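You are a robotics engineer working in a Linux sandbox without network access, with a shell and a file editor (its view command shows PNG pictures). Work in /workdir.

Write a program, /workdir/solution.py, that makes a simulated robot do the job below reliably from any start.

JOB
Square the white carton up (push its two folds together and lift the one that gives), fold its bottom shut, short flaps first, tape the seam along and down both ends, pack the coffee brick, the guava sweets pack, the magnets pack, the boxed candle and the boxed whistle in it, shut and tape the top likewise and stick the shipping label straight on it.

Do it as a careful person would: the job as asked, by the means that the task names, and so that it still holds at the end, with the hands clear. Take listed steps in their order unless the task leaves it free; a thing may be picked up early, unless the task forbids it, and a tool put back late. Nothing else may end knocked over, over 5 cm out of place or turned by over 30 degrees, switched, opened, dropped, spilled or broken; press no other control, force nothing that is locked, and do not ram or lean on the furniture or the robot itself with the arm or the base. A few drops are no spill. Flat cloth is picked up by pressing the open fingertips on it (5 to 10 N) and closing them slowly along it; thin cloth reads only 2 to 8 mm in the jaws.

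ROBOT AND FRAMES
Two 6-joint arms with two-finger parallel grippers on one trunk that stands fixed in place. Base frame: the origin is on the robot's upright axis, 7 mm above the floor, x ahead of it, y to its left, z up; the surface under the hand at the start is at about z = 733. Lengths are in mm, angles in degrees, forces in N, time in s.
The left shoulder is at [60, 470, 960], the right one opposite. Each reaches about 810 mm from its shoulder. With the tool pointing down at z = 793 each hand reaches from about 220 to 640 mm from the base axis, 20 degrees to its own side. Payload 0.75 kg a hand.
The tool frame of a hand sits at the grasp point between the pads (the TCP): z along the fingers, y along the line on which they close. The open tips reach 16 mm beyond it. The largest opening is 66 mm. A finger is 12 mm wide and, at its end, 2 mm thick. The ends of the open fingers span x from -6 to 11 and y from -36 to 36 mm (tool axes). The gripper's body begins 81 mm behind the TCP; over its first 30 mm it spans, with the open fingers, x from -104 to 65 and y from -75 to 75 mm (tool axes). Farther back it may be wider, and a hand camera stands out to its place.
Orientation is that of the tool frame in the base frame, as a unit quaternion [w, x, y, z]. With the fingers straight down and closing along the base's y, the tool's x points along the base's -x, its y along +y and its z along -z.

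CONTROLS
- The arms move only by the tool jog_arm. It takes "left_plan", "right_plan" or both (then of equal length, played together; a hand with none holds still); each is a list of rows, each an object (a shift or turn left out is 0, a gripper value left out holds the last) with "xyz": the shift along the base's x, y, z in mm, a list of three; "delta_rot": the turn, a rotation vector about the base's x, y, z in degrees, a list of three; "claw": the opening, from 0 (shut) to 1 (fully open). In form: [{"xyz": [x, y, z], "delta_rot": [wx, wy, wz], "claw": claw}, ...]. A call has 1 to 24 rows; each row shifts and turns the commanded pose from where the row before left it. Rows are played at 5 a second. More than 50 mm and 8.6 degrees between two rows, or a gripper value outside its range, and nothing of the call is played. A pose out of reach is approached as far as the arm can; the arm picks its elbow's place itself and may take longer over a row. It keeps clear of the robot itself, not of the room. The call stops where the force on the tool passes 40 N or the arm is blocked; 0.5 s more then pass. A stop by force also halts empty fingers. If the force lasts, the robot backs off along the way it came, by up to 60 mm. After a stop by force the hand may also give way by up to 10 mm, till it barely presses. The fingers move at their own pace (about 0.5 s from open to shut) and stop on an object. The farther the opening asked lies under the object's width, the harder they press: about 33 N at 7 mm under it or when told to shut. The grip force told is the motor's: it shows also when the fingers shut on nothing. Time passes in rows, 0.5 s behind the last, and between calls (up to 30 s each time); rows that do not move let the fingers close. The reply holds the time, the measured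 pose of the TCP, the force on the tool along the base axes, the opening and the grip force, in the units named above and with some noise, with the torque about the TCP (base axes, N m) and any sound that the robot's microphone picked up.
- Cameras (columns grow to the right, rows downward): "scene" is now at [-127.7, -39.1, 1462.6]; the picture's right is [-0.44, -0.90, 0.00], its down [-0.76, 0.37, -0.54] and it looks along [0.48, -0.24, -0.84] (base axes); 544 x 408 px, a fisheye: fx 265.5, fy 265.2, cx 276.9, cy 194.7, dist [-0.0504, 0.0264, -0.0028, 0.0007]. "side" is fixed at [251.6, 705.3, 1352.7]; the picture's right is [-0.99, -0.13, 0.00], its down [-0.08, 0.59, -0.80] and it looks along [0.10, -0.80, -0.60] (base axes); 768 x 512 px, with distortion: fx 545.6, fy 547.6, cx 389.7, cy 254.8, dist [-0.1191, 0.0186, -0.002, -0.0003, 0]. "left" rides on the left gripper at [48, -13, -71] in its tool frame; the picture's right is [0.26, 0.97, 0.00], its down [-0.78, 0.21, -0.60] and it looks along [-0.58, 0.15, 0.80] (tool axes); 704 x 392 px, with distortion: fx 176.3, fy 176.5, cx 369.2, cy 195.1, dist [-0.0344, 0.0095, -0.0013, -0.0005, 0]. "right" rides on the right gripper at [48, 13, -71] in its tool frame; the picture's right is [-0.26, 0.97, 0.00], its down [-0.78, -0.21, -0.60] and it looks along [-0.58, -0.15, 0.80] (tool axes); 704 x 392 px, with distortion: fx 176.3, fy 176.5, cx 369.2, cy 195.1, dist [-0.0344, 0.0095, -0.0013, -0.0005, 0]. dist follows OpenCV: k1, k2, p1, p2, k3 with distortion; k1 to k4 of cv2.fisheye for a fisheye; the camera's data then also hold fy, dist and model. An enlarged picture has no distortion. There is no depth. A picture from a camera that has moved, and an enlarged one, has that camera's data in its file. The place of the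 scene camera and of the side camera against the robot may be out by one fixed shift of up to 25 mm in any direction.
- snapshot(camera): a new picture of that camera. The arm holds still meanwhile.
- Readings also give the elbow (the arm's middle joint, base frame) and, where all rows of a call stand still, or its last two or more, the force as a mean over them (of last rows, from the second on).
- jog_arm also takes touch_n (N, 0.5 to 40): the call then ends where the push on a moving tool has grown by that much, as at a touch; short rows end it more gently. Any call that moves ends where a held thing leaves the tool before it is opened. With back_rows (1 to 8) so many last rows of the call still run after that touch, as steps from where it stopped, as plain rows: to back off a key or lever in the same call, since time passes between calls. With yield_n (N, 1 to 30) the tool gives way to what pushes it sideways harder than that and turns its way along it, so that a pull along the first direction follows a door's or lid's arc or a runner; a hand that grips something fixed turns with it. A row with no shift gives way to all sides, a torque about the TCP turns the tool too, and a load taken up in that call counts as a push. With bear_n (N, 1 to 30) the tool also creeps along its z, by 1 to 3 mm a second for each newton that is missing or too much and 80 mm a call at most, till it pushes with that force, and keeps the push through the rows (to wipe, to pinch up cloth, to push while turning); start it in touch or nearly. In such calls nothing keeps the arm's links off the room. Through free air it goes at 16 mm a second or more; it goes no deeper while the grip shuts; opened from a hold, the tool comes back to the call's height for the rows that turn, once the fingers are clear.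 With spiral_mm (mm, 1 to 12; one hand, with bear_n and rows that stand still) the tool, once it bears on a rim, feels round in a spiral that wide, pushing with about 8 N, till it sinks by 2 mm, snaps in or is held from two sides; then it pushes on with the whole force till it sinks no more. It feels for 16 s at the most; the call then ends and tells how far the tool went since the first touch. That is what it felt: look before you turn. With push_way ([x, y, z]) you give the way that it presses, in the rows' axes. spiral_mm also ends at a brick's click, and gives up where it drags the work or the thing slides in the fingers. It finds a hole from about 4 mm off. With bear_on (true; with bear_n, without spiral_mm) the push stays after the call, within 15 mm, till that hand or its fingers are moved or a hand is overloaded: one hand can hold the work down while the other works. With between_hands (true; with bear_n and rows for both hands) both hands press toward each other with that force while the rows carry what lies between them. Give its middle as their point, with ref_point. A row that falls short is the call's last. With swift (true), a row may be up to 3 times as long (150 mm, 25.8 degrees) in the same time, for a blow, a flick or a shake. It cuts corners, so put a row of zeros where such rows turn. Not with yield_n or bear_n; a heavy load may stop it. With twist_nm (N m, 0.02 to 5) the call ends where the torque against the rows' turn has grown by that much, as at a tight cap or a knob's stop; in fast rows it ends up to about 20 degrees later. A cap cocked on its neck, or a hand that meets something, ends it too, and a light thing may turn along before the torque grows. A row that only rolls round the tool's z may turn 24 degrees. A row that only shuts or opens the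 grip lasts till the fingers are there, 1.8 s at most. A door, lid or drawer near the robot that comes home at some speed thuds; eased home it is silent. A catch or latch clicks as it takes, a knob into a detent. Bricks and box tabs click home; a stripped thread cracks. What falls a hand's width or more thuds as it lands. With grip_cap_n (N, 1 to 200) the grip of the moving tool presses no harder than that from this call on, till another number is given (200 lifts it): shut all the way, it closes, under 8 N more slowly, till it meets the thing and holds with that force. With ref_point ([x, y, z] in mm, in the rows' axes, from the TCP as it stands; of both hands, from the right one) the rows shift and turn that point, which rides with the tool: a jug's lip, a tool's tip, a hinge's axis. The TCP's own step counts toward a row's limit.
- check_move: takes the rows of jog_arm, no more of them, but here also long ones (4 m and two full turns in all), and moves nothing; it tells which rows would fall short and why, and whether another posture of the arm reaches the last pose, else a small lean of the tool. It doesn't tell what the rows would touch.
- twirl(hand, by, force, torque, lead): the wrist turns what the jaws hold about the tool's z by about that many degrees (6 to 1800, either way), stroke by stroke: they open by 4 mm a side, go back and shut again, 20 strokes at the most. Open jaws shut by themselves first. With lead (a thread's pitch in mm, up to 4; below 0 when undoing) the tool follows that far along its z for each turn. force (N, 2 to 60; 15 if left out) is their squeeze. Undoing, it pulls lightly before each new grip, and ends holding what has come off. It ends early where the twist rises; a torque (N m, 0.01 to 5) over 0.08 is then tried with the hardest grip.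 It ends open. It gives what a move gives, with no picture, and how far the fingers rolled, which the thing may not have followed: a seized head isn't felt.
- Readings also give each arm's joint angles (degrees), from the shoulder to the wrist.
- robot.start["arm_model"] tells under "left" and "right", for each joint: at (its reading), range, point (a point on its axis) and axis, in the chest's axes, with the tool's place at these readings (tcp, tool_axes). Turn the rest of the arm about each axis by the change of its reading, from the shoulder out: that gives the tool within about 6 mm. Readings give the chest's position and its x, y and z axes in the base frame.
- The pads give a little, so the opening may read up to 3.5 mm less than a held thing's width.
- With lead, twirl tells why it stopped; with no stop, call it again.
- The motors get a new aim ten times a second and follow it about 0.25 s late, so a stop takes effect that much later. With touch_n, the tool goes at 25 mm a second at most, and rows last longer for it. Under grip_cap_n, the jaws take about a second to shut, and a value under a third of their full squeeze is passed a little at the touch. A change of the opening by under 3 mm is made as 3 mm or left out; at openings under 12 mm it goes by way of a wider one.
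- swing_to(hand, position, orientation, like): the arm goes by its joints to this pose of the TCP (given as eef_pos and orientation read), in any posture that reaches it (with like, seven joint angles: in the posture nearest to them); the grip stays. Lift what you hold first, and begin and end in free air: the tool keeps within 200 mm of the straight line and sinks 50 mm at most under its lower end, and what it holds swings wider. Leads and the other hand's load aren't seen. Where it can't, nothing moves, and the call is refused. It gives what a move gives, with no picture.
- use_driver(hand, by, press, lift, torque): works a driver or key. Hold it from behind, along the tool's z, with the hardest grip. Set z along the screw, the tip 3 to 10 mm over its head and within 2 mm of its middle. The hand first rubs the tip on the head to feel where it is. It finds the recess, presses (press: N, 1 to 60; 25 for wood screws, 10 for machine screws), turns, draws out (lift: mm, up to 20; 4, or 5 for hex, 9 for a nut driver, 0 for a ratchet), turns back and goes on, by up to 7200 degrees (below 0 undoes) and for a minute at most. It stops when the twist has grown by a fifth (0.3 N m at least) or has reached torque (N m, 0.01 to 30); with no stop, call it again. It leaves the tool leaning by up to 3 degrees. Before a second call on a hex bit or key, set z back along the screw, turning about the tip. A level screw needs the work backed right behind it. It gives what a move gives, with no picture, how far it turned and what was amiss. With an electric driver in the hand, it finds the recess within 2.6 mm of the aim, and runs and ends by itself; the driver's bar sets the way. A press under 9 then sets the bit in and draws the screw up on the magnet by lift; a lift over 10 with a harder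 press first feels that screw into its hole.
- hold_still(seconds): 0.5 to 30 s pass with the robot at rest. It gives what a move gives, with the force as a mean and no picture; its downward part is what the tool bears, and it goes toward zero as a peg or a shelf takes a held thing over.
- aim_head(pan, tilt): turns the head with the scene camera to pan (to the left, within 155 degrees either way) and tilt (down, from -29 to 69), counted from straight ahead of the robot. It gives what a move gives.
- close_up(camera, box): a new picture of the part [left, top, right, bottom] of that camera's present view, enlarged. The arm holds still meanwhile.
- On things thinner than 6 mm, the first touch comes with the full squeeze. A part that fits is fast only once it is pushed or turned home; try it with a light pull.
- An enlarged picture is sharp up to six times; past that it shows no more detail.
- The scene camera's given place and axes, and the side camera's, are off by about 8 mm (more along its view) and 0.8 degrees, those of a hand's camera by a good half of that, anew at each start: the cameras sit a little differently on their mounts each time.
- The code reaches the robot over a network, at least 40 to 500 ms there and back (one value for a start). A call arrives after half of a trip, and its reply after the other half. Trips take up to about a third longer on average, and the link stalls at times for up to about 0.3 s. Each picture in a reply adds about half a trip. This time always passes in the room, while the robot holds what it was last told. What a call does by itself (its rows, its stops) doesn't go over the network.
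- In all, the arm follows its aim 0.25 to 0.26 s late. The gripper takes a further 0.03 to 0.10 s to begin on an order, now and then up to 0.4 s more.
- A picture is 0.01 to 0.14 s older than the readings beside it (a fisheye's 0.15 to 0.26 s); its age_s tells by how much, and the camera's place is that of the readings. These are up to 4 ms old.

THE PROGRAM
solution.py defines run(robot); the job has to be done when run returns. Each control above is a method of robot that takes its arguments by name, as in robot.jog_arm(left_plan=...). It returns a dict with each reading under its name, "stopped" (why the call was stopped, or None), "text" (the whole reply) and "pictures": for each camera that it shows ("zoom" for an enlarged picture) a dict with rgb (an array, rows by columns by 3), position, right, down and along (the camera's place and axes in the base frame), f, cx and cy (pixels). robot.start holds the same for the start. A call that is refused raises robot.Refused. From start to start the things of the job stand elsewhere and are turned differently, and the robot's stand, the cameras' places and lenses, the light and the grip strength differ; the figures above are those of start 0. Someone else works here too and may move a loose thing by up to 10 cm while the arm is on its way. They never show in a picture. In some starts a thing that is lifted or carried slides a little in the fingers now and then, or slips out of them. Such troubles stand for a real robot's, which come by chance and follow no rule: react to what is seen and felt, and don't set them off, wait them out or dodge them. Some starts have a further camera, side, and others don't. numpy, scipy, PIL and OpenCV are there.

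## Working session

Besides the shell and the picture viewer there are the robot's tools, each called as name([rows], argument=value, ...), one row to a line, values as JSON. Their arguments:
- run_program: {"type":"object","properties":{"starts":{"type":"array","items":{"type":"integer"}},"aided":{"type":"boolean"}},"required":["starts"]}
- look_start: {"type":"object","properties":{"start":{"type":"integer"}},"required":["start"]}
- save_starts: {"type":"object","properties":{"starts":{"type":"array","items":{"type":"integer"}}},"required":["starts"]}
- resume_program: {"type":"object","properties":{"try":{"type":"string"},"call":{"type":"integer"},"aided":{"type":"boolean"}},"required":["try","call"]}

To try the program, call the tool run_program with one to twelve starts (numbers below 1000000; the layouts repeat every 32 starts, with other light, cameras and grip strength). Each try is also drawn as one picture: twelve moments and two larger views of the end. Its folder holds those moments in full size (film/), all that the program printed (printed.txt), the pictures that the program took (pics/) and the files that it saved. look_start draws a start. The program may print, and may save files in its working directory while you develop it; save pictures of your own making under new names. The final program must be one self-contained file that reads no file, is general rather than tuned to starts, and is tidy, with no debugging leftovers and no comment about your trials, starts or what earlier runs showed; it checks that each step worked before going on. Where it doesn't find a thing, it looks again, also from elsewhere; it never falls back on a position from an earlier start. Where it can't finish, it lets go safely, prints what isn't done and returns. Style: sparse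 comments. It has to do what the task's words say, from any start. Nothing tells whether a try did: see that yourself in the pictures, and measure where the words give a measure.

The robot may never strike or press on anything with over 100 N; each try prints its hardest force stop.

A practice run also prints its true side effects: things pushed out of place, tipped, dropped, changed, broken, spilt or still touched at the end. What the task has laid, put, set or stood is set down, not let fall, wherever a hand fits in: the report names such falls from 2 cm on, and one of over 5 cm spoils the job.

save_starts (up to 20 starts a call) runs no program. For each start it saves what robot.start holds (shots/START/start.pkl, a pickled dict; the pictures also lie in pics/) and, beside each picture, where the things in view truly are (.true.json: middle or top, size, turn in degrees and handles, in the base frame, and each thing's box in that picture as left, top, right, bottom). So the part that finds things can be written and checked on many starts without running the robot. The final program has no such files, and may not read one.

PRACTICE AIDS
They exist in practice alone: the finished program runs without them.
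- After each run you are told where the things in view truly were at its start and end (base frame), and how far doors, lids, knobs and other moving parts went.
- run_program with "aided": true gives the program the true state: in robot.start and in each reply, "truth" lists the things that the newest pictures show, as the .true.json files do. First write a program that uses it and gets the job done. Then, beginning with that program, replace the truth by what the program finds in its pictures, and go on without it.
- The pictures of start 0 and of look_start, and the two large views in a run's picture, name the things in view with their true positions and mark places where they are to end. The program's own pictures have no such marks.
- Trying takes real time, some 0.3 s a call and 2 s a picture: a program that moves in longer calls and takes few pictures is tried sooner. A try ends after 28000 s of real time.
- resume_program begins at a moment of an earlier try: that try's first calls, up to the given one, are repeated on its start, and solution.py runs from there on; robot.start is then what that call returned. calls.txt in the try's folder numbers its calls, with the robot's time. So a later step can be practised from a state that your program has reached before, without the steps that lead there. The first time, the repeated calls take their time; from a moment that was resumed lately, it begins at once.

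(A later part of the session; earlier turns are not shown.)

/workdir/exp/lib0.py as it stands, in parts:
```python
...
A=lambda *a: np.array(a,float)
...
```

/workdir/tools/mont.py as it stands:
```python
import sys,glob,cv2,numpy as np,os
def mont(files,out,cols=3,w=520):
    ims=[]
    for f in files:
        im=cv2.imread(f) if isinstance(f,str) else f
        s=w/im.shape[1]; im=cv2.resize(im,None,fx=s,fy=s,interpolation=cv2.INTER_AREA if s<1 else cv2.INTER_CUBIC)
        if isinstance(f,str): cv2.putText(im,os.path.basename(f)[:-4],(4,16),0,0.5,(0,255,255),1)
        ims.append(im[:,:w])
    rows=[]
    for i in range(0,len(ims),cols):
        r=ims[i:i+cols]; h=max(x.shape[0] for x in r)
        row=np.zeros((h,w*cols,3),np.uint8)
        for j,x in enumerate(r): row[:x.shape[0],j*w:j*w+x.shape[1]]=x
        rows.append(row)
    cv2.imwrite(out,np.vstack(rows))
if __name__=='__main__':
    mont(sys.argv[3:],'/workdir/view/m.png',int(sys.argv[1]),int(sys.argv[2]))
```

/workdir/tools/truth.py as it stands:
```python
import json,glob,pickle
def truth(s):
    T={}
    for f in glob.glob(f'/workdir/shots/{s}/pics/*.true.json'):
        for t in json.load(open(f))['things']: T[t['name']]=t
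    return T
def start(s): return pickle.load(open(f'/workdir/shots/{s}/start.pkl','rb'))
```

View /workdir/view/m.png

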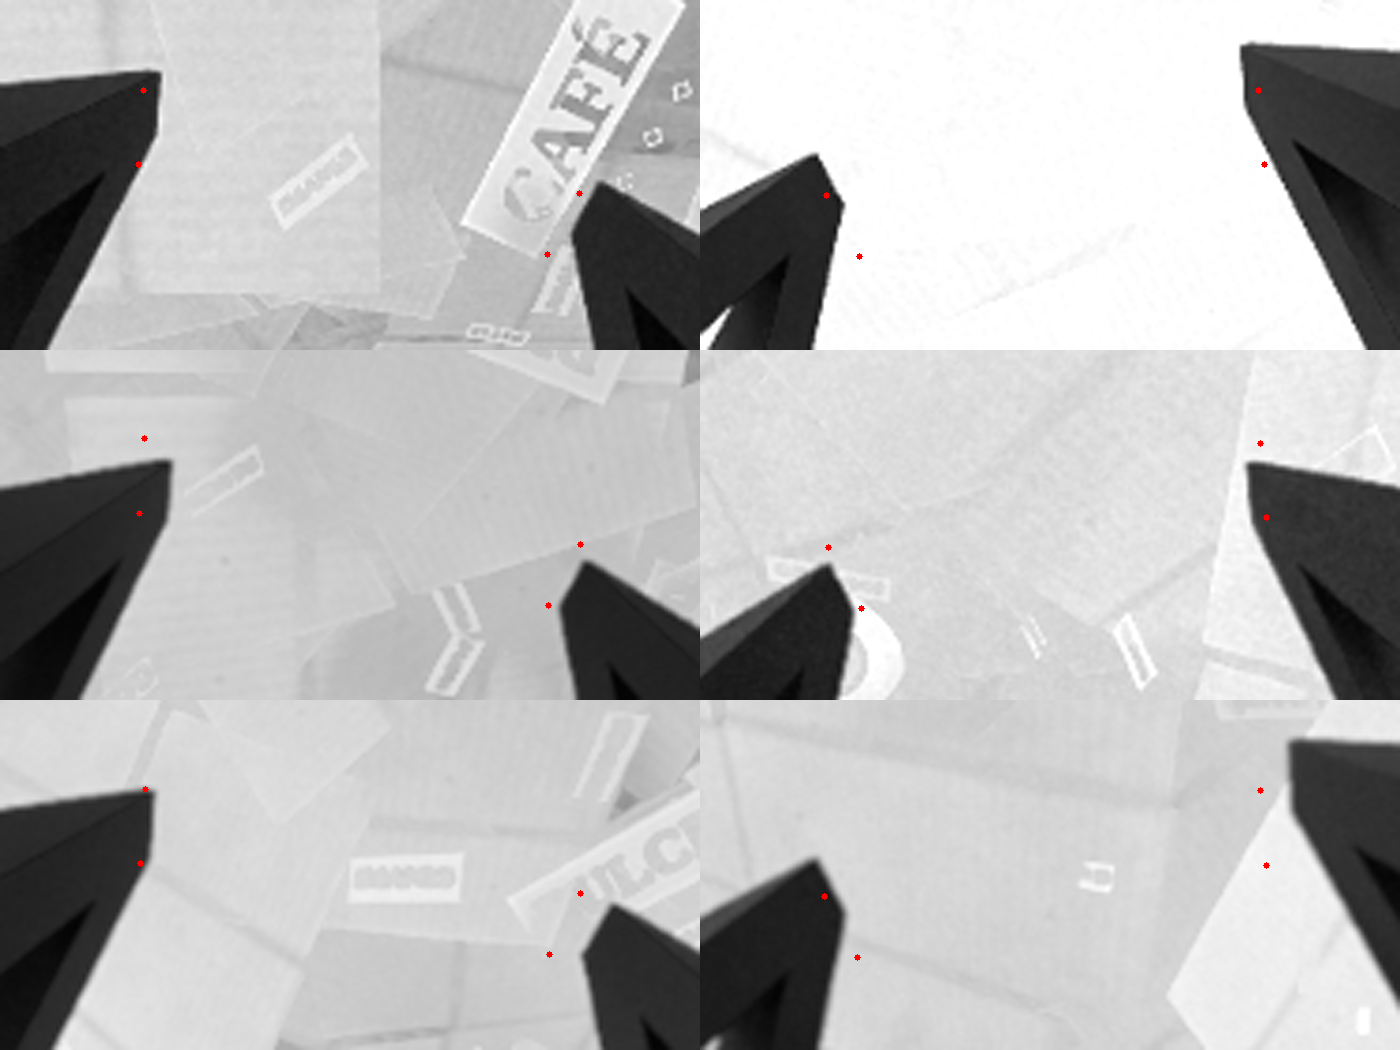

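```bash
cd /workdir; cat > src/a_geometry.py <<'E'
"""Square up, tape, pack, close and label a carton with two soft arms. Units: mm, degrees, N."""
import itertools

import cv2
import numpy as np
from scipy.ndimage import map_coordinates
from scipy.optimize import least_squares
from scipy.spatial.transform import Rotation

# ---------------------------------------------------------------- geometry

X, Y, Z = np.eye(3)
DOWN = np.diag([-1.0, 1.0, -1.0])
norm = np.linalg.norm


class Failed(Exception):
    pass


def vec(*values):
    return np.array(values, float)


def unit(v):
    return np.asarray(v, float) / norm(v)


def sin(a):
    return np.sin(np.radians(a))


def cos(a):
    return np.cos(np.radians(a))


def atan2(y, x):
    return np.degrees(np.arctan2(y, x))


def acos(c):
    return np.degrees(np.arccos(np.clip(c, -1, 1)))


def wrap(a, period=360):
    return (a + period / 2) % period - period / 2


def rx(a):
    c, s = cos(a), sin(a)
    return np.array([[1, 0, 0], [0, c, -s], [0, s, c]])


def ry(a):
    c, s = cos(a), sin(a)
    return np.array([[c, 0, s], [0, 1, 0], [-s, 0, c]])


def rz(a):
    c, s = cos(a), sin(a)
    return np.array([[c, -s, 0], [s, c, 0], [0, 0, 1]])


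def rot(w):
    return cv2.Rodrigues(np.radians(np.asarray(w, float)))[0]


def rotvec(R):
    return Rotation.from_matrix(R).as_rotvec(degrees=True)


def pose(p=(0, 0, 0), R=None):
    T = np.eye(4)
    T[:3, 3] = p
    if R is not None:
        T[:3, :3] = R
    return T


def inv(T):
    return pose(-T[:3, :3].T @ T[:3, 3], T[:3, :3].T)


def apply(T, points):
    return np.asarray(points, float) @ T[:3, :3].T + T[:3, 3]


def shifted(T, d):
    return pose(T[:3, 3] + d, T[:3, :3])


def nudged(T, x):
    return pose(T[:3, 3] + x[:3], rot(x[3:6]) @ T[:3, :3])


def offset(A, B):
    """The shift and turn that nudge pose A to pose B."""
    return np.r_[B[:3, 3] - A[:3, 3], rotvec(B[:3, :3] @ A[:3, :3].T)]


def axes(z, y):
    z = unit(z)
    x = unit(np.cross(y, z))
    return np.stack([x, np.cross(z, x), z], 1)


def heading(v):
    return atan2(v[1], v[0])


def between(A, B, step=25.0, turn=5.0):
    d = offset(A, B)
    n = int(max(norm(d[:3]) / step, norm(d[3:]) / turn)) + 1
    return [nudged(A, d * (i + 1) / n) for i in range(n)]


def through(poses, step=25.0, turn=5.0):
    return [T for A, B in zip(poses, poses[1:]) for T in between(A, B, step, turn)]


def box_corners(size):
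    return np.array(list(itertools.product((-0.5, 0.5), repeat=3))) * size
E
cat > src/b_arm.py <<'E'
# ---------------------------------------------------------------- arms

ELBOW = vec(59.55, 0, 300)
UPPER_ARM, FOREARM, HAND = norm(ELBOW), 300.0, 199.7
REACH = 594.0
JOINT_MIN = vec(-170, -100, 8, -171, -101, -171)
JOINT_MAX = vec(170, 67, 174, 171, 122, 171)
DEAD_BAND = vec(0.2, 1.05, 0.5, 0.15, 0.27, 0.19)
STIFFNESS = vec(0.75, 1.2, 1.6, 1.0, 0.6, 0.18)  # N m per degree
TIP = 16.0
OPENING = 66.0


class Arm:
    """Kinematics of one arm. Poses and joints are true ones; the motors read them `error` short."""

    def __init__(self, name, reply):
        self.name = name
        self.side = 1 if name == "left" else -1
        self.shoulder = vec(60, 470 * self.side, 960)
        self.error = np.zeros(6)
        self.mount = np.zeros(6)
        self.bias = np.zeros(6)
        self.lean = np.zeros(6)
        self.load = None
        self.read(reply)
        self.command = self.read_pose
        self.aim = self.q

    def read(self, reply):
        w, x, y, z = reply[self.name + "_orientation"]
        self.read_pose = pose(reply[self.name + "_eef_pos"], Rotation.from_quat([x, y, z, w]).as_matrix())
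        q = np.delete(reply[self.name + "_joint angles"], 2)
        J = self.jacobian(q)[:3]
        miss = self.read_pose[:3, 3] - self.forward(q)[:3, 3]
        self.read_q = q + J.T @ np.linalg.solve(J @ J.T + np.eye(3), miss)
        self.width = reply[self.name + "_gripper_width"]
        self.force = np.array(reply[self.name + "_force"])

    @property
    def q(self):
        return self.read_q + self.error

    @property
    def pose(self):
        return self.forward(self.q)

    @property
    def target(self):
        return self.forward(self.aim)

    def chain(self, q):
        s = -self.side
        waist = rz(s * q[0])
        elbow = self.shoulder + waist @ ry(q[1]) @ ELBOW
        forearm = waist @ ry(q[1] + q[2]) @ rz(s * q[3])
        wrist = elbow + FOREARM * forearm[:, 2]
        R = forearm @ ry(q[4]) @ rz(s * q[5])
        return waist, elbow, forearm, wrist, pose(wrist + HAND * R[:, 2], R)

    def forward(self, q):
        return self.chain(q)[4]

    def jacobian(self, q):
        """Shift (mm) and turn (degrees) of the tool for one degree of each joint."""
        waist, elbow, forearm, wrist, T = self.chain(q)
        s = -self.side
        about = np.array([s * Z, waist[:, 1], waist[:, 1], s * forearm[:, 2], forearm[:, 1], s * T[:3, 2]])
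        levers = T[:3, 3] - np.array([self.shoulder, self.shoulder, elbow, wrist, wrist, wrist])
        return np.c_[np.radians(np.cross(about, levers)), about].T

    def postures(self, T):
        s = -self.side
        w = T[:3, 3] - HAND * T[:3, 2] - self.shoulder
        d = norm(w)
        if d > REACH:
            return []
        slope = atan2(np.hypot(w[0], w[1]), w[2])
        lift = acos((UPPER_ARM**2 + d * d - FOREARM**2) / (2 * UPPER_ARM * d))
        drop = acos((FOREARM**2 + d * d - UPPER_ARM**2) / (2 * FOREARM * d))
        shoulder = slope - lift - atan2(ELBOW[0], ELBOW[2])
        M = (rz(heading(w)) @ ry(slope + drop)).T @ T[:3, :3]
        found = [vec(s * heading(w), shoulder, slope + drop - shoulder, s * atan2(k * M[1, 2], k * M[0, 2]),
                     k * acos(M[2, 2]), s * atan2(k * M[2, 1], -k * M[2, 0])) for k in (1, -1)]
        return [q for q in found if np.all(q - self.error > JOINT_MIN) and np.all(q - self.error < JOINT_MAX)]

    def track(self, poses, q=None):
        """Joints along a path of poses, or None where the arm cannot follow it."""
        q = self.aim if q is None else q
        path = []
        for T in poses:
            near = [p for p in self.postures(T) if np.abs(p - q).max() < 40]
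            if not near:
                return None
            q = near[0]
            path.append(q)
        return path

    def give(self, q, force, point=(0, 0, 0)):
        """How far the joints yield to a force that acts at a point of the tool."""
        lever = self.forward(q)[:3, :3] @ point
        J = self.jacobian(q)
        return (np.degrees(J[:3]).T @ force + J[3:].T @ np.cross(lever, force)) / 1000 / STIFFNESS

    def order(self, q, push):
        """The pose to command so that the joints come to q in spite of friction, load and push."""
        self.lean = np.clip(self.lean + (q - self.aim) / 0.1, -1, 1)
        self.aim = q
        wanted = q - self.error - self.bias + DEAD_BAND * self.lean
        if self.load is not None:
            wanted = wanted + self.give(q, self.load[0] * Z, self.load[1])
        if push is not None:
            wanted = wanted + self.give(q, push[:3], push[3:])
        return self.forward(wanted)

    def learn(self, gain=0.8):
        self.bias = self.bias + gain * (self.q - self.aim)


class Stroke:
    """Joints for each row of a move, with the opening (mm) and the push (force, tool point) to go with them."""

    def __init__(self, arm, joints, width=None, push=None):
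        if joints is None:
            raise Failed(f"the {arm.name} arm does not reach")
        self.arm, self.joints = arm, list(joints)
        self.widths = None if width is None else np.broadcast_to(width, len(self.joints))
        self.pushes = None if push is None else np.broadcast_to(push, (len(self.joints), 6))

    def order(self, i):
        i = min(i, len(self.joints) - 1)
        T = self.arm.order(self.joints[i], None if self.pushes is None else self.pushes[i])
        return T, None if self.widths is None else self.widths[i]


def stroke(arm, poses, width=None, push=None):
    return Stroke(arm, arm.track(poses), width, push)


def pushing(force, point=(0, 0, TIP)):
    return np.r_[force, point]


class Body:
    """The robot with its two arms and its cameras."""

    def __init__(self, robot):
        self.robot = robot
        self.left, self.right = self.arms = Arm("left", robot.start), Arm("right", robot.start)
        self.head_error = np.zeros(6)
        self.views = {name: Picture(data) for name, data in robot.start["pictures"].items()}
        self.on_tool = {arm.name: inv(arm.read_pose) @ self.views[arm.name].pose for arm in self.arms}

    def call(self, control, **arguments):
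        reply = getattr(self.robot, control)(**arguments)
        if "left_eef_pos" in reply:
            for arm in self.arms:
                arm.read(reply)
        return reply

    def play(self, *strokes, learn=True, **options):
        """Plays strokes together. Returns why the robot stopped early, or None."""
        orders = []
        last = [s.arm.command for s in strokes]
        for i in range(max(len(s.joints) for s in strokes)):
            goals = [s.order(i) for s in strokes]
            steps = [offset(A, B) for A, (B, _) in zip(last, goals)]
            n = int(max(max(norm(d[:3]) / 48, norm(d[3:]) / 8.4) for d in steps)) + 1
            orders += [[(nudged(A, d * (k + 1) / n), w) for A, d, (_, w) in zip(last, steps, goals)] for k in range(n)]
            last = [B for B, _ in goals]
        orders.append(orders[-1])
        for first in range(0, len(orders), 24):
            plans = {s.arm.name + "_plan": [self.row(s.arm, *both[k]) for both in orders[first:first + 24]]
                     for k, s in enumerate(strokes)}
            stopped = self.call("jog_arm", **plans, **options)["stopped"]
            if stopped:
                for s in strokes:
                    s.arm.command, s.arm.aim = s.arm.read_pose, s.arm.q
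                return stopped
        for s in strokes:
            if learn and s.pushes is None:
                s.arm.learn()
        return None

    @staticmethod
    def row(arm, T, width):
        d = offset(arm.command, T)
        arm.command = T
        row = {"xyz": d[:3].tolist(), "delta_rot": d[3:].tolist()}
        if width is not None:
            row["claw"] = float(np.clip(width / OPENING, 0, 1))
        return row

    def settle(self, *arms, within=1.5, tries=4):
        for _ in range(tries):
            off = [a for a in arms if norm(offset(a.pose, a.target) * [1, 1, 1, 2, 2, 2]) > within]
            if not off:
                break
            self.play(*[Stroke(a, [a.aim]) for a in off])

    def line(self, arm, *poses, step=25.0, turn=5.0, width=None, push=None, **options):
        return self.play(stroke(arm, through([arm.target, *poses], step, turn), width, push), **options)

    def grip(self, arm, width, **options):
        rows = [{"claw": float(np.clip(width / OPENING, 0, 1))}] * 3
        self.call("jog_arm", **{arm.name + "_plan": rows}, **options)

    def placed(self, camera, picture):
        """Puts a picture's camera where it truly is."""
        if camera == "scene":
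            picture.pose = nudged(picture.read_pose, self.head_error)
        else:
            arm = getattr(self, camera)
            picture.read_q = arm.read_q
            picture.pose = arm.pose @ nudged(self.on_tool[camera], arm.mount)
        return picture

    def snapshot(self, camera):
        self.views[camera] = Picture(self.call("snapshot", camera=camera)["pictures"][camera])
        return self.placed(camera, self.views[camera].copy())

    def close_up(self, camera, points):
        """An enlarged picture that holds these points."""
        view = self.placed(camera, self.views[camera].copy())
        size = vec(*view.rgb.shape[1::-1])
        uv = np.clip(view.project(points), 0, size)
        half = np.maximum(np.ptp(uv, axis=0) / 2, size / 12)
        middle = np.clip((uv.min(0) + uv.max(0)) / 2, half, size - half)
        box = [int(v) for v in np.r_[middle - half, middle + half]]
        return self.placed(camera, Picture(self.call("close_up", camera=camera, box=box)["pictures"]["zoom"]))
E
cat > src/c_camera.py <<'E'
# ---------------------------------------------------------------- pictures


class Picture:
    def __init__(self, data):
        self.data = data
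        self.rgb = np.ascontiguousarray(data["rgb"], np.uint8)
        self.focal = vec(data["f"], data.get("fy", data["f"]))
        self.centre = vec(data["cx"], data["cy"]) - PIXEL_MIDDLE
        self.dist = data.get("dist")
        R = np.stack([data["right"], data["down"], data["along"]], 1)
        self.pose = self.read_pose = pose(data["position"], rot(rotvec(R)))
        self.read_q = None

    def copy(self):
        return Picture(self.data)

    @property
    def eye(self):
        return self.pose[:3, 3]

    def project(self, points, T=None):
        c = apply(inv(self.pose if T is None else T), points)
        depth = np.maximum(c[..., 2], 1e-3)
        x, y, k = c[..., 0] / depth, c[..., 1] / depth, self.dist
        r2 = x * x + y * y
        if k is not None and self.data.get("model") == "fisheye":
            r = np.sqrt(r2) + 1e-12
            t = np.arctan(r)
            scale = t * np.polyval([k[3], k[2], k[1], k[0], 1], t * t) / r
            x, y = x * scale, y * scale
        elif k is not None:
            r2 = np.minimum(r2, 9)
            scale = np.polyval([k[4], k[1], k[0], 1], r2)
            skew = 2 * (k[2] * np.clip(y, -3, 3) + k[3] * np.clip(x, -3, 3))
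            x, y = x * (scale + skew) + k[3] * r2, y * (scale + skew) + k[2] * r2
        return np.stack([x, y], -1) * self.focal + self.centre

    def on_level(self, uv, z, T=None):
        """Where the rays through pixels of an enlarged picture meet a level plane."""
        T = self.pose if T is None else T
        xy = (np.asarray(uv, float) - self.centre) / self.focal
        rays = np.concatenate([xy, np.ones_like(xy[..., :1])], -1) @ T[:3, :3].T
        return T[:3, 3] + rays * ((z - T[2, 3]) / rays[..., 2:])

    def sample(self, points, image=None):
        uv = np.clip(self.project(points), -1e4, 1e4).astype(np.float32)
        return cv2.remap(self.rgb if image is None else image, uv[..., 0], uv[..., 1], cv2.INTER_CUBIC)


class Plan:
    """A grid on a level plane, for views from straight above."""

    def __init__(self, z, low=(100, -720), high=(860, 620), cell=1.5):
        self.z, self.low, self.cell = z, vec(*low), cell
        rows, columns = np.indices(np.int32((vec(*high) - low) / cell))
        self.points = self.point(rows, columns)

    def point(self, row, column):
        return np.stack([self.low[0] + row * self.cell, self.low[1] + column * self.cell, 0.0 * row + self.z], -1)


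def blur(image, sigma):
    return cv2.GaussianBlur(image, (0, 0), sigma)


def hsv(rgb):
    return np.moveaxis(cv2.cvtColor(rgb, cv2.COLOR_RGB2HSV).astype(float), -1, 0)
E
cat > src/d_calib.py <<'E'
# ---------------------------------------------------------------- calibration on the table's grain

PIXEL_MIDDLE = 0.0
PARKED = vec(-5, -22, 104, 0, 98, 0)
TIP_CORNERS = np.array([[x, y, TIP] for y in (-33.0, 33.0) for x in (6.0, -4.0)])


def grain(picture, plan):
    """The table's grain seen from above, and where it shows."""
    view = picture.sample(plan.points)
    h, s, v = hsv(blur(view, 2))
    uv = picture.project(plan.points)
    a, b = np.gradient(uv, axis=0), np.gradient(uv, axis=1)
    sharp = np.abs(a[..., 0] * b[..., 1] - a[..., 1] * b[..., 0]) > 0.15 * plan.cell**2
    wood = (h >= 7) & (h <= 21) & (s > 55) & (s < 200) & (v > 45) & sharp
    wood = cv2.erode(wood.astype(np.float32), np.ones((7, 7)))
    light = np.log(view.astype(np.float32).sum(2) + 10)
    detail = blur(light, 0.8) - blur(light * wood, 3.5) / (blur(wood, 3.5) + 1e-4)
    return np.tanh(detail / 0.05) * wood, wood


def match_grain(picture, plan, reference, half, search, least):
    """Pairs of table points: where a patch lies by this picture, and where by the reference."""
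    detail, wood = grain(picture, plan)
    cover = cv2.blur(wood, (2 * half + 1, 2 * half + 1))
    padded = np.pad(reference, search)
    pairs = []
    for i, j in itertools.product(*[range(half, n - half, 11) for n in wood.shape]):
        if cover[i, j] < 0.7:
            continue
        window = padded[i - half:i + half + 1 + 2 * search, j - half:j + half + 1 + 2 * search]
        score = cv2.matchTemplate(window, detail[i - half:i + half + 1, j - half:j + half + 1], cv2.TM_CCORR_NORMED)
        _, top, _, (c, r) = cv2.minMaxLoc(score)
        if least < top < 0.999 and 0 < min(r, c) and max(r, c) < 2 * search:
            dr, dc = peak(*score[r - 1:r + 2, c]), peak(*score[r, c - 1:c + 2])
            pairs.append([plan.point(i, j), plan.point(i + r + dr - search, j + c + dc - search)])
    return np.array(pairs).reshape(-1, 2, 3)


def peak(before, top, after):
    return (before - after) / (2 * (before + after - 2 * top) - 1e-9)


def register(picture, plan, reference):
    """Pixels of a hand's picture with their table points in the reference, or None."""
    start, x = picture.pose, np.zeros(6)
    for half, search, least, slack, trust in ((20, 46, 0.35, 5, 3), (16, 8, 0.4, 2.5, 10), (14, 3, 0.5, 2, 100)):
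        pairs = match_grain(picture, plan, reference, half, search, least)
        if len(pairs) < 20:
            return None
        model = cv2.estimateAffine2D if search > 20 else cv2.findHomography
        good = model(pairs[:, 0, :2].copy(), pairs[:, 1, :2].copy(), method=cv2.RANSAC, ransacReprojThreshold=slack)[1]
        pairs = pairs[good[:, 0] > 0]
        if len(pairs) < 12:
            return None
        pixels, points = picture.project(pairs[:, 0]), pairs[:, 1]
        x = least_squares(lambda x: np.r_[(picture.project(points, nudged(start, x)) - pixels).ravel(),
                                          x * [1, 1, 1, 3, 3, 3] / trust], x, loss="soft_l1").x
        picture.pose = nudged(start, x)
    return (pixels, points) if len(pairs) >= 45 else None


def find_tips(pictures, tool_in_camera):
    """The corners of the open fingertips, which stay dark in all of a hand's pictures."""
    light = np.max([p.rgb.max(2) for p in pictures], 0)
    light = cv2.resize(light, None, fx=4, fy=4, interpolation=cv2.INTER_CUBIC)
    nominal = pictures[0].project(TIP_CORNERS, inv(tool_in_camera))
    u, v = np.int32(4 * nominal.mean(0))
    near = light[max(v - 150, 0):v + 150, max(u - 400, 0):u + 400]
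    rows, columns = np.nonzero(light < np.mean(np.percentile(near, [5, 60])))
    dark = (np.c_[columns, rows] - 1.5) / 4
    corners = []
    for corner, guess in zip(TIP_CORNERS, nominal):
        sx, sy = np.sign(corner[:2])
        edges = [-sx * X, vec(0.35 * sx, 0.4 * sy * (sx > 0), -1)]
        ends = pictures[0].project(corner + np.array(edges), inv(tool_in_camera))
        outward = -unit(unit(ends[0] - guess) + unit(ends[1] - guess))
        close = dark[norm(dark - guess, axis=1) < 35]
        if len(close) < 100:
            return None
        corners.append(close[np.argsort(close @ outward)[-4:]].mean(0) + 0.5 * outward)
    return np.array(corners)


def solve_calibration(body, scene, plan, sightings, tips):
    """Fits the head camera's place, the table's height and each arm's joint and camera errors."""
    spread = np.r_[[20] * 3, [1] * 3, 30, np.tile([1, 0.7, 0.7, 2, 1.5, 2, 4, 4, 4, 0.35, 0.35, 0.35], 2)]
    sightings = [(arm, picture, pixels[::len(pixels) // 45], scene.project(points[::len(pixels) // 45]))
                 for arm, picture, pixels, points in sightings]

    def misses(x):
        own = {arm: x[7 + 12 * k:19 + 12 * k] for k, arm in enumerate(body.arms)}
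        mount = {arm: nudged(body.on_tool[arm.name], own[arm][6:]) for arm in body.arms}
        out = []
        for arm, picture, pixels, in_scene in sightings:
            points = scene.on_level(in_scene, plan.z + x[6], nudged(scene.read_pose, x[:6]))
            camera = arm.forward(picture.read_q + own[arm][:6]) @ mount[arm]
            out.append(0.5 * (picture.project(points, camera) - pixels).ravel())
        for arm, corners in tips.items():
            if corners is not None:
                out.append(2 * (body.views[arm.name].project(TIP_CORNERS, mount[arm]) - corners).ravel())
        return out

    x = np.zeros(31)
    for loss in ("soft_l1", "cauchy"):
        x = least_squares(lambda x: np.concatenate(misses(x) + [x / spread]), x, loss=loss, f_scale=2, x_scale=spread).x
    body.head_error = x[:6]
    for k, arm in enumerate(body.arms):
        arm.aim = arm.aim - arm.error + x[7 + 12 * k:13 + 12 * k]
        arm.error, arm.mount = x[7 + 12 * k:13 + 12 * k], x[13 + 12 * k:19 + 12 * k]
    return plan.z + x[6], [2 * m.std() for m in misses(x)]
E
cat > tools/load.py <<'E'
import glob,pickle,sys,json,time
sys.path.insert(0,'/workdir/tools')
from truth import *
from mont import mont
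for _f in sorted(glob.glob('/workdir/src/*.py')): exec(compile(open(_f).read(),_f,'exec'))
np.set_printoptions(precision=2,suppress=True,linewidth=200)
E
cat > tools/t.py <<'E'
exec(open('/workdir/tools/load.py').read())
class Fake: pass
out={}
for s in (1,3,25):
    L=pickle.load(open(f'/workdir/runs/006_start{s}/log.pkl','rb'))
    for d in L:
        for p in d['pictures'].values(): p['rgb']=cv2.imdecode(p['rgb'],1)
    r=Fake(); r.start=L[0]; b=Body(r); Zs=[]; Hs=[]
    for d in L[1:]:
        for a in b.arms: a.read(d['state'])
        for c,p in d['pictures'].items():
            if c=='zoom': Zs.append(b.placed('scene',Picture(p)))
            elif c in('left','right'): Hs.append((getattr(b,c),b.placed(c,Picture(p))))
    print(list(L[-3].keys()))
    plan=Plan(742); G=[grain(p,plan) for p in Zs]; ref=sum(g[0] for g in G)/np.maximum(sum(g[1] for g in G),1)
    S=[]
    for a,p in Hs:
        m=register(p,plan,ref)
        if m: S.append((a,p,*m))
    tips={a:find_tips([p for aa,p in Hs if aa is a][:7],inv(b.on_tool[a.name])) for a in b.arms}
    b.robot=None; out[s]=(b,Zs[1],plan,S,tips); print(len(S))
pickle.dump(out,open('view/cal.pkl','wb'))
E
python3 tools/t.py; cat > tools/t2.py <<'E'
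exec(open('/workdir/tools/load.py').read())
for pm in (0,0.5):
  out=pickle.load(open('view/cal.pkl','rb')); allt=[]
  for s,(b,sc,plan,S,tips) in out.items():
    S=[(a,p,px,sc.project(pt)) for a,p,px,pt in S]
    for p in [sc]+[x[1] for x in S]+list(b.views.values()): p.centre=p.centre-pm
    S=[(a,p,px,sc.on_level(pt,742)) for a,p,px,pt in S]
    z,e=solve_calibration(b,sc,plan,S,{})
    print(pm,s,'z %.1f'%z,truth(s)['coffee brick']['foot_top_z'][0],b.head_error,'res',np.mean(e),np.max(e))
    for a in b.arms:
        M=nudged(b.on_tool[a.name],a.mount); v=b.views[a.name]
        f=least_squares(lambda x:(v.project(np.c_[x.reshape(4,2),[16]*4],M)-tips[a]).ravel(),TIP_CORNERS[:,:2].ravel()).x
        print('  ',a.error,a.mount,f); allt.append(f)
  print(np.mean(allt,0),np.std(allt,0))
E
python3 tools/t2.py
```

```text
['stopped', 'text', 'time_s', 'left_eef_pos', 'left_orientation', 'left_force', 'left_mean force', 'left_wrist_torque', 'left_gripper_width', 'left_gripper_force', 'left_joint angles', 'left_elbow', 'right_eef_pos', 'right_orientation', 'right_force', 'right_mean force', 'right_wrist_torque', 'right_gripper_width', 'right_gripper_force', 'right_joint angles', 'right_elbow', "right joints allow a turn about the tool's z of", 'chest position', 'chest axes', 'head pan, tilt', 'truth', 'pictures', 'tag', 'P', 'R', 'state']
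43
['stopped', 'text', 'time_s', 'left_eef_pos', 'left_orientation', 'left_force', 'left_mean force', 'left_wrist_torque', 'left_gripper_width', 'left_gripper_force', 'left_joint angles', 'left_elbow', 'right_eef_pos', 'right_orientation', 'right_force', 'right_mean force', 'right_wrist_torque', 'right_gripper_width', 'right_gripper_force', 'right_joint angles', 'right_elbow', "right joints allow a turn about the tool's z of", 'chest position', 'chest axes', 'head pan, tilt', 'truth', 'pictures', 'tag', 'P', 'R', 'state']
43
['stopped', 'text', 'time_s', 'left_eef_pos', 'left_orientation', 'left_force', 'left_mean force', 'left_wrist_torque', 'left_gripper_width', 'left_gripper_force', 'left_joint angles', 'left_elbow', 'right_eef_pos', 'right_orientation', 'right_force', 'right_mean force', 'right_wrist_torque', 'right_gripper_width', 'right_gripper_force', 'right_joint angles', 'right_elbow', "right joints allow a turn about the tool's z of", 'chest position', 'chest axes', 'head pan, tilt', 'truth', 'pictures', 'tag', 'P', 'R', 'state']
42
0 1 z 740.9 743.0 [-25.   -18.17   8.08   0.49   0.66  -0.7 ] res 0.49035013797468807 0.7289728293321819
   [ 0.57  0.51 -0.49 -1.69  1.3   1.2 ] [ 0.02 -1.82  0.05 -0.08 -0.04 -0.02] [  8.98 -32.76  -0.28 -32.55   8.88  32.83  -0.97  32.67]
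   [ 0.62  0.31  0.31 -2.16 -0.27  0.16] [-2.18  1.74 -5.55  0.23 -0.41 -0.01] [  7.77 -33.3   -2.14 -33.13   7.89  33.36  -1.16  32.93]
0 3 z 748.7 750.0 [  8.04   6.6  -11.33  -0.52  -0.37  -0.26] res 0.37525402919740847 0.5932663400888438
   [ 0.88  0.45 -0.48 -2.11  1.48  0.92] [ 6.67 -2.89 -3.13 -0.04  0.11 -0.02] [  8.61 -32.92  -1.17 -32.62   8.32  33.12  -1.23  32.99]
   [-0.23  0.07 -0.05 -0.16  2.02  0.63] [ 5.05  2.53 -1.42  0.01 -0.01  0.01] [  7.99 -32.76  -1.81 -32.96   8.19  33.39  -1.51  33.14]
0 25 z 738.3 736.0 [-5.7  17.05  4.36 -0.35  0.07  0.46] res 0.431114775035414 0.6750524227940652
   [ 1.84  0.55 -1.08 -4.02 -1.41  3.1 ] [ 1.08 -2.43  5.11  0.03 -0.39 -0.05] [  8.48 -33.06  -1.57 -32.88   8.14  33.35  -1.68  33.08]
   [-0.02  0.11 -0.42 -0.89 -0.55  0.37] [-4.69 -2.96  2.39  0.03 -0.55  0.02] [  7.75 -33.3   -1.68 -33.09   7.2   33.61  -2.52  33.49]
[  8.26 -33.02  -1.44 -32.87   8.1   33.28  -1.51  33.05] [0.46 0.22 0.59 0.22 0.5  0.25 0.51 0.25]
0.5 1 z 740.8 743.0 [-24.9  -17.83   7.87   0.52   0.61  -0.69] res 0.4883885105928681 0.6965871901296622
   [ 0.57  0.51 -0.49 -1.7   1.29  1.19] [ 0.25 -2.78  0.49 -0.1  -0.01 -0.02] [  9.26 -33.32   0.02 -33.09   9.12  32.08  -0.7   31.94]
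   [ 0.62  0.31  0.31 -2.16 -0.28  0.15] [-1.59  1.04 -4.93  0.22 -0.38 -0.  ] [  8.32 -33.52  -1.56 -33.34   8.47  32.78  -0.56  32.37]
0.5 3 z 748.7 750.0 [  8.01   6.84 -11.54  -0.49  -0.43  -0.24] res 0.3764537879670066 0.6314436929626945
   [ 0.88  0.45 -0.48 -2.13  1.47  0.93] [ 6.86 -3.82 -2.72 -0.05  0.14 -0.01] [  8.85 -33.45  -0.92 -33.14   8.53  32.44  -1.01  32.33]
   [-0.23  0.08 -0.05 -0.16  2.01  0.63] [ 5.58  1.8  -0.97 -0.01  0.04  0.01] [  8.46 -33.05  -1.31 -33.24   8.69  32.84  -1.    32.6 ]
0.5 25 z 738.3 736.0 [-5.66 17.33  4.22 -0.33  0.02  0.47] res 0.4262237521824777 0.6549186341350275
   [ 1.84  0.53 -1.07 -4.04 -1.42  3.1 ] [ 1.27 -3.37  5.63  0.02 -0.36 -0.04] [  8.78 -33.61  -1.23 -33.41   8.4   32.53  -1.38  32.29]
   [-0.03  0.1  -0.41 -0.89 -0.56  0.38] [-4.12 -3.67  2.9   0.01 -0.51  0.02] [  8.25 -33.58  -1.15 -33.36   7.74  33.01  -1.96  32.9 ]
[  8.65 -33.42  -1.03 -33.26   8.49  32.61  -1.1   32.4 ] [0.35 0.19 0.51 0.12 0.41 0.3  0.46 0.29]
```

```bash
cd /workdir; sed -i 's/ - PIXEL_MIDDLE//' src/c_camera.py; sed -i '/^PIXEL_MIDDLE/d; s/for x in (6.0, -4.0)/for x in (8.2, -1.5)/' src/d_calib.py
cat > tools/t.py <<'E'
exec(open('/workdir/tools/load.py').read())
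class F: pass
r=F(); r.start=start(1); b=Body(r); a=b.left; v=b.views['left']; M=b.on_tool['left']
fm=np.max([start(s)['pictures']['left']['rgb'].max(2) for s in range(6)],0)>70
fm=cv2.erode(fm.astype(np.uint8),np.ones((25,25)))
rng=np.random.default_rng(0)
G=np.array([[x,y,740] for x in np.arange(260,640,25) for y in np.arange(-400,420,25) if not(x<500 and -300<y<130)],float); G=G[rng.random(len(G))<.6]
spread=vec(1,.7,.7,2,1.5,2,4,4,4,.35,.35,.35)
def num(f): 
    f0=f(np.zeros(12)); return np.array([(f(np.eye(12)[k]*.01)-f0)/.01 for k in range(12)]).T
C=[]
while len(C)<500:
    T=pose([rng.uniform(270,490),rng.uniform(140,420),rng.uniform(880,1020)],rz(rng.uniform(-180,180))@ry(-rng.uniform(0,75))@DOWN@rz(rng.uniform(-180,180)))
    q=[q for q in a.postures(T) if 25<q[4]<115 and abs(q[3])<110 and abs(q[5])<160]
    if not q: continue
    q=q[0]; w=a.chain(q)[3]
    if w[1]<170 or w[0]<200: continue
    cam=T@M; uv=v.project(G,cam); d=G-cam[:3,3]; dn=norm(d,axis=1)
    ok=(uv>5).all(1)&(uv<[699,387]).all(1)&(d@cam[:3,2]>50)&(176**2*(-d[:,2])/np.maximum(d@cam[:3,2],1)**3>.2)
    ok[ok]=fm[uv[ok,1].astype(int),uv[ok,0].astype(int)]>0
    if ok.sum()<65: continue
    J=num(lambda x:v.project(G[ok],a.forward(q+x[:6])@nudged(M,x[6:])).ravel())
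    Jp=num(lambda x:offset(cam,a.forward(q+x[:6])@nudged(M,x[6:])))*vec(1,1,1,5,5,5)[:,None]
    C.append((q,Jp.T@Jp,ok.sum(),T))
Jt=num(lambda x:v.project(TIP_CORNERS,nudged(M,x[6:])).ravel())
H0=np.diag(1/spread**2)+Jt.T@Jt
W=[]
while len(W)<200:
    T=pose([rng.uniform(250,600),rng.uniform(-100,400),rng.uniform(760,1020)],rz(rng.uniform(-180,180))@ry(-rng.uniform(0,90))@DOWN@rz(rng.uniform(-180,180)))
    for q in a.postures(T)[:1]: W.append(num(lambda x:offset(T,a.forward(q+x[:6]))*vec(1,1,1,2,2,2)))
W=np.vstack(W); W=W.T@W/200
def cost(S):
    Q=np.array([PARKED]+[C[i][0] for i in S]+[PARKED])
    return np.sqrt(np.trace(np.linalg.solve(H0+sum(C[i][1] for i in S),W)))+np.abs(np.diff(Q,axis=0)).max(1).sum()/8000
S=list(range(6))
for it in range(30000):
    N=list(S)
    if it%3: N[rng.integers(6)]=rng.integers(len(C))
    else: i,j=rng.integers(6,size=2); N[i],N[j]=N[j],N[i]
    if cost(N)<cost(S)+.02*(1-it/25000)*rng.random(): S=N
print(cost(S))
for i in S: print(C[i][0].round().astype(int).tolist(),C[i][2],C[i][3][:3,3],C[i][3][:3,2])
print(a.forward(PARKED))
E
python3 tools/t.py
```

```text
1.0929335048658753
[52, 10, 115, -59, 41, 73] 80 [421.74 196.95 933.51] [ 0.71  0.02 -0.71]
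[52, 10, 115, -59, 41, 73] 80 [421.74 196.95 933.51] [ 0.71  0.02 -0.71]
[18, 37, 60, 48, 104, 88] 86 [ 458.55  191.11 1007.28] [-0.51 -0.6  -0.62]
[63, 6, 119, -75, 61, -108] 70 [387.07 201.89 986.44] [ 0.87  0.15 -0.47]
[-2, 24, 77, 26, 104, -101] 65 [450.92 398.99 987.72] [-0.4  -0.43 -0.81]
[-2, 24, 77, 26, 104, -101] 65 [450.92 398.99 987.72] [-0.4  -0.43 -0.81]
[[  -1.     -0.09    0.    299.  ]
 [  -0.09    1.      0.    490.91]
 [  -0.      0.     -1.   1102.51]
 [   0.      0.      0.      1.  ]]
```

```bash
cd /workdir; cat >> src/d_calib.py <<'E'


def joint_line(q0, q1, step=5.0):
    weights = vec(1.3, 1.3, 1.2, 0.8, 0.8, 0.7)
    n = int(norm((q1 - q0) * weights) / step) + 1
    return [q0 + (q1 - q0) * (i + 1) / n for i in range(n)]


def calibrate(body):
    """Returns the table's height and the head's enlarged views of the table."""
    body.play(*[stroke(a, between(a.target, pose([*a.target[:2, 3], 1070], DOWN)), OPENING) for a in body.arms])
    body.play(*[Stroke(a, joint_line(a.aim, PARKED)) for a in body.arms])
    body.call("aim_head", pan=0, tilt=55)
    body.call("hold_still", seconds=0.6)
    body.snapshot("scene")
    plan = Plan(741.0)
    scenes = [body.close_up("scene", box_corners([560, 400, 0]) + [480, y, plan.z]) for y in (330, -50, -430)]
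    details, woods = zip(*[grain(p, plan) for p in scenes])
    reference = sum(details) / np.maximum(sum(woods), 1)
    pictures, sightings = {a: [] for a in body.arms}, []
    for q in SURVEY:
        body.play(*[Stroke(a, joint_line(a.aim, vec(*q)) + [vec(*q)] * 2) for a in body.arms])
        for arm in body.arms:
            picture = body.snapshot(arm.name)
            pictures[arm].append(picture)
            found = register(picture, plan, reference)
            if found:
                sightings.append((arm, picture, *found))
    body.play(*[Stroke(a, joint_line(a.aim, PARKED)) for a in body.arms])
    if min(sum(s[0] is a for s in sightings) for a in body.arms) < 3:
        raise Failed("the hands' cameras could not be matched to the table")
    tips = {a: find_tips(pictures[a], inv(body.on_tool[a.name])) for a in body.arms}
    table, misses = solve_calibration(body, scenes[1], plan, sightings, tips)
    log("calib", table, [len(s[2]) for s in sightings], np.array(misses), body.head_error, body.left.error, body.right.error)
    return table, [body.placed("scene", p) for p in scenes]
E
python3 - <<'E'
p='/workdir/src/d_calib.py'; s=open(p).read()
s=s.replace("TIP_CORNERS =","""SURVEY = [(30, 5, 110, 0, 60, 160), (52, 10, 115, -59, 41, 73), (18, 35, 66, 48, 100, 88), (12, 10, 120, 50, 72, -10),
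          (0, 24, 80, 26, 100, -101), (61, 6, 119, -70, 61, -108)]
TIP_CORNERS =""",1)
open(p,'w').write(s)
E
cat > exp/harness.py <<'E'


# ================= development harness
import pickle, io, base64, zlib, time, traceback, json
np.set_printoptions(precision=1,suppress=True,linewidth=220)
_LOG=[]; _PICS=[]; _TRACE=[]
def _fmt(a):
    if isinstance(a,(float,np.floating)): return '%.2f'%a
    return str(a)
def log(*a): _LOG.append('%d t%.0f '%(SPY.n,SPY.t)+' '.join(map(_fmt,a)))
class Spy:
    def __init__(s,robot,n=0):
        s._r=robot; s.start=robot.start; s.Refused=robot.Refused; s.n=n; s.T={}; s.fresh=set(); s.t=robot.start.get('time_s',0); s.note(robot.start)
    def note(s,r):
        if r.get('truth'): s.fresh={t['name'].replace('white carton ','') for t in r['truth']}
        for t in r.get('truth') or []: s.T[t['name'].replace('white carton ','')]=t
    def __getattr__(s,k):
        if k.startswith('__'): raise AttributeError(k)
        def f(**kw):
            r=getattr(s._r,k)(**kw); s.n+=1; s.note(r); s.t=r.get('time_s',s.t); s.last=r
            _TRACE.append((s.n,k,{a:b for a,b in r.items() if a not in('pictures','text')}))
            if k not in('snapshot','close_up'):
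                x=[l for l in r['text'].split('\n') if not l.startswith(('left_','right_','chest','head','time','left joints','right joints'))]
                if x: log('TEXT',x)
            return r
        return f
class _P(pickle.Pickler):
    def persistent_id(s,o):
        if isinstance(o,Spy): return '@spy'
        if isinstance(o,type) and globals().get(o.__name__) is o and o.__module__==__name__: return o.__name__
class _U(pickle.Unpickler):
    def persistent_load(s,n): return SPY if n=='@spy' else globals()[n]
def dumps(o):
    f=io.BytesIO(); _P(f).dump(o); return zlib.compress(f.getvalue(),3)
def loads(b): return _U(io.BytesIO(zlib.decompress(b))).load()
def checkpoint(name,state):
    SPY.hold_still(seconds=.5)
    open('ck_%s_%d.pkl'%(name,SPY.n),'wb').write(dumps((state,SPY.T))); log('CHECKPOINT',name,'real %.0f'%(time.time()-_T0))
def keep(name,*o): open('kp_%04d_%s.pkl'%(SPY.n,name),'wb').write(dumps((o,{k:SPY.T[k] for k in SPY.fresh})))
def shot(b,name,cam='side',at=None,size=300):
    if cam=='side':
        if at is None: rgb=SPY.snapshot(camera='side')['pictures']['side']['rgb']
        else:
            v=b.views['side']; uv=np.clip(v.project(box_corners([size*.6]*3)+at),0,[768,512])
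            rgb=SPY.close_up(camera='side',box=[int(x) for x in np.r_[uv.min(0),uv.max(0)]])['pictures']['zoom']['rgb']
    else: rgb=(b.snapshot(cam) if at is None else b.close_up(cam,box_corners([size*.6]*3)+at)).rgb
    cv2.imwrite('v_%04d_%s.jpg'%(SPY.n,name),np.array(rgb,np.uint8)[...,::-1])
def angles():
    n=['right wall']+[a+' '+b+' flap' for b in('bottom','top') for a in('left','right','front','back')]
    v=['%.0f'%SPY.T[k]['now']+('' if k in SPY.fresh else '?') if k in SPY.T else '-' for k in n]
    c=SPY.T.get('white carton',{})
    return 'W%s/%s B[%s] T[%s] at %s y%s t%s%s'%(v[0],SPY.T.get('back wall',{}).get('now'),' '.join(v[1:5]),' '.join(v[5:]),c.get('centre'),c.get('yaw'),c.get('tilt'),'' if 'white carton' in SPY.fresh else '?')
def run(robot):
    global SPY,_T0
    _T0=time.time(); SPY=Spy(robot,RESUME[1] if RESUME else 0); state=None
    if RESUME:
        state,T=loads(base64.b64decode(RESUME[0])); SPY.T={**T,**SPY.T}
    try: main(SPY,state)
    except Exception:
        log(traceback.format_exc()); print(traceback.format_exc()[-300:])
    log('END real %.0f'%(time.time()-_T0))
    open('log.txt','w').write('\n'.join(_LOG)+'\n'); pickle.dump(_TRACE,open('trace.pkl','wb'))
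E
cat > tools/build.py <<'E'
import sys,glob,base64,re
src='\n\n'.join(open(f).read() for f in sorted(glob.glob('/workdir/src/*.py')))
res='None'
if len(sys.argv)>2:
    f=sorted(glob.glob(f'/workdir/runs/{sys.argv[2]}*/ck_{sys.argv[3]}_*.pkl'))[0]; n=int(re.findall(r'_(\d+).pkl',f)[0])
    res='(%r,%d)'%(base64.b64encode(open(f,'rb').read()).decode(),n); print('resume',f.split('/')[3],n,len(res))
out=src+open('/workdir/exp/harness.py').read()+open(f'/workdir/exp/{sys.argv[1]}.py').read()+'\nRESUME='+res+'\n'
compile(out,'solution.py','exec'); open('/workdir/solution.py','w').write(out)
E
cat > exp/e4.py <<'E'
def goto(b,*pairs,width=None):
    S=[]
    for a,T in pairs:
        P=a.postures(T)
        if not P: raise Failed(f'{a.name} no posture {T}')
        q=min(P,key=lambda q:np.abs(q-a.aim).sum()+1000*(q[4]*a.aim[4]<0)); S.append(Stroke(a,joint_line(a.aim,q),width))
    b.play(*S)
def err(a): return offset(a.target,a.pose)
def main(robot,st):
    if st is None:
        b=Body(robot); table,scenes=calibrate(b); keep('scenes',scenes,table)
        for v in b.views.values(): v.rgb[:]=0; v.data=dict(v.data,rgb=v.rgb)
        checkpoint('cal',(b,table))
    else: b,table=st
    L,R=b.arms
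    shot(b,'flat','scene',vec(380,-80,780),600)
    c=SPY.T['white carton']; F=pose([*c['centre'][:2],table],rz(c['yaw']+90))
    lp=lambda y,z,t: F@pose([0,y,z],rx(-t)@rz(90)@DOWN)@pose([-3,0,-TIP])
    rp=lambda y,z,t: F@pose([0,y,z],rx(t)@rz(-90)@DOWN)@pose([-3,0,-TIP])
    flip=pose([6,0,0],rz(180))
    goto(b,(L,lp(140,70,30)@flip),(R,rp(-312,70,30)@flip),width=66)
    log(err(L),err(R),L.q,R.q)
    b.play(stroke(L,between(L.target,lp(140,6,30)@flip,10)),stroke(R,between(R.target,rp(-312,6,30)@flip,10)))
    log(err(L),err(R)); b.settle(L,R); log(err(L),err(R))
    shot(b,'l','left'); shot(b,'r','right')
    b.play(stroke(L,between(L.target,lp(127,5,30)@flip,4)),stroke(R,between(R.target,rp(-297,5,30)@flip,4)),learn=False)
    shot(b,'touch','scene',vec(380,-80,780),600); log(angles(),err(L),err(R))
    def arc(a):
        u=vec(-cos(a),sin(a)); n=vec(-sin(a),-cos(a)); p=vec(-120,4)+u*170+n*4
        p=p+np.array([np.interp(a,[2,20,60,90],[-7,0,0,-5]),np.interp(a,[2,20,60,90],[-1,-10,-15,-15])])
        return rp(*p,30)@flip
    a0=2
    for a in (3,8,14,22,35,50,70,90):
        f=np.interp(a,[0,14,50],[4,4,0])
        b.play(stroke(L,[L.target],push=pushing(-f*F[:3,1])),stroke(R,[arc(t) for t in np.linspace(a0,a,6)[1:]],push=pushing(f*F[:3,1]))); a0=a
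        log(a,angles(),err(L),err(R),R.force)
        if a in(14,50,90): shot(b,'a%d'%a,'scene',vec(380,-80,820),600)
    checkpoint('sq',(b,table,F))
    for a in (80,70,60,45,30):
        b.play(stroke(R,[arc(t) for t in np.linspace(a0,a,5)[1:]]),learn=False); a0=a; log(a,angles(),err(R),R.force)
    shot(b,'end','scene',vec(380,-80,820),600)
E
python3 tools/build.py e4
```

```text
(no output)
```

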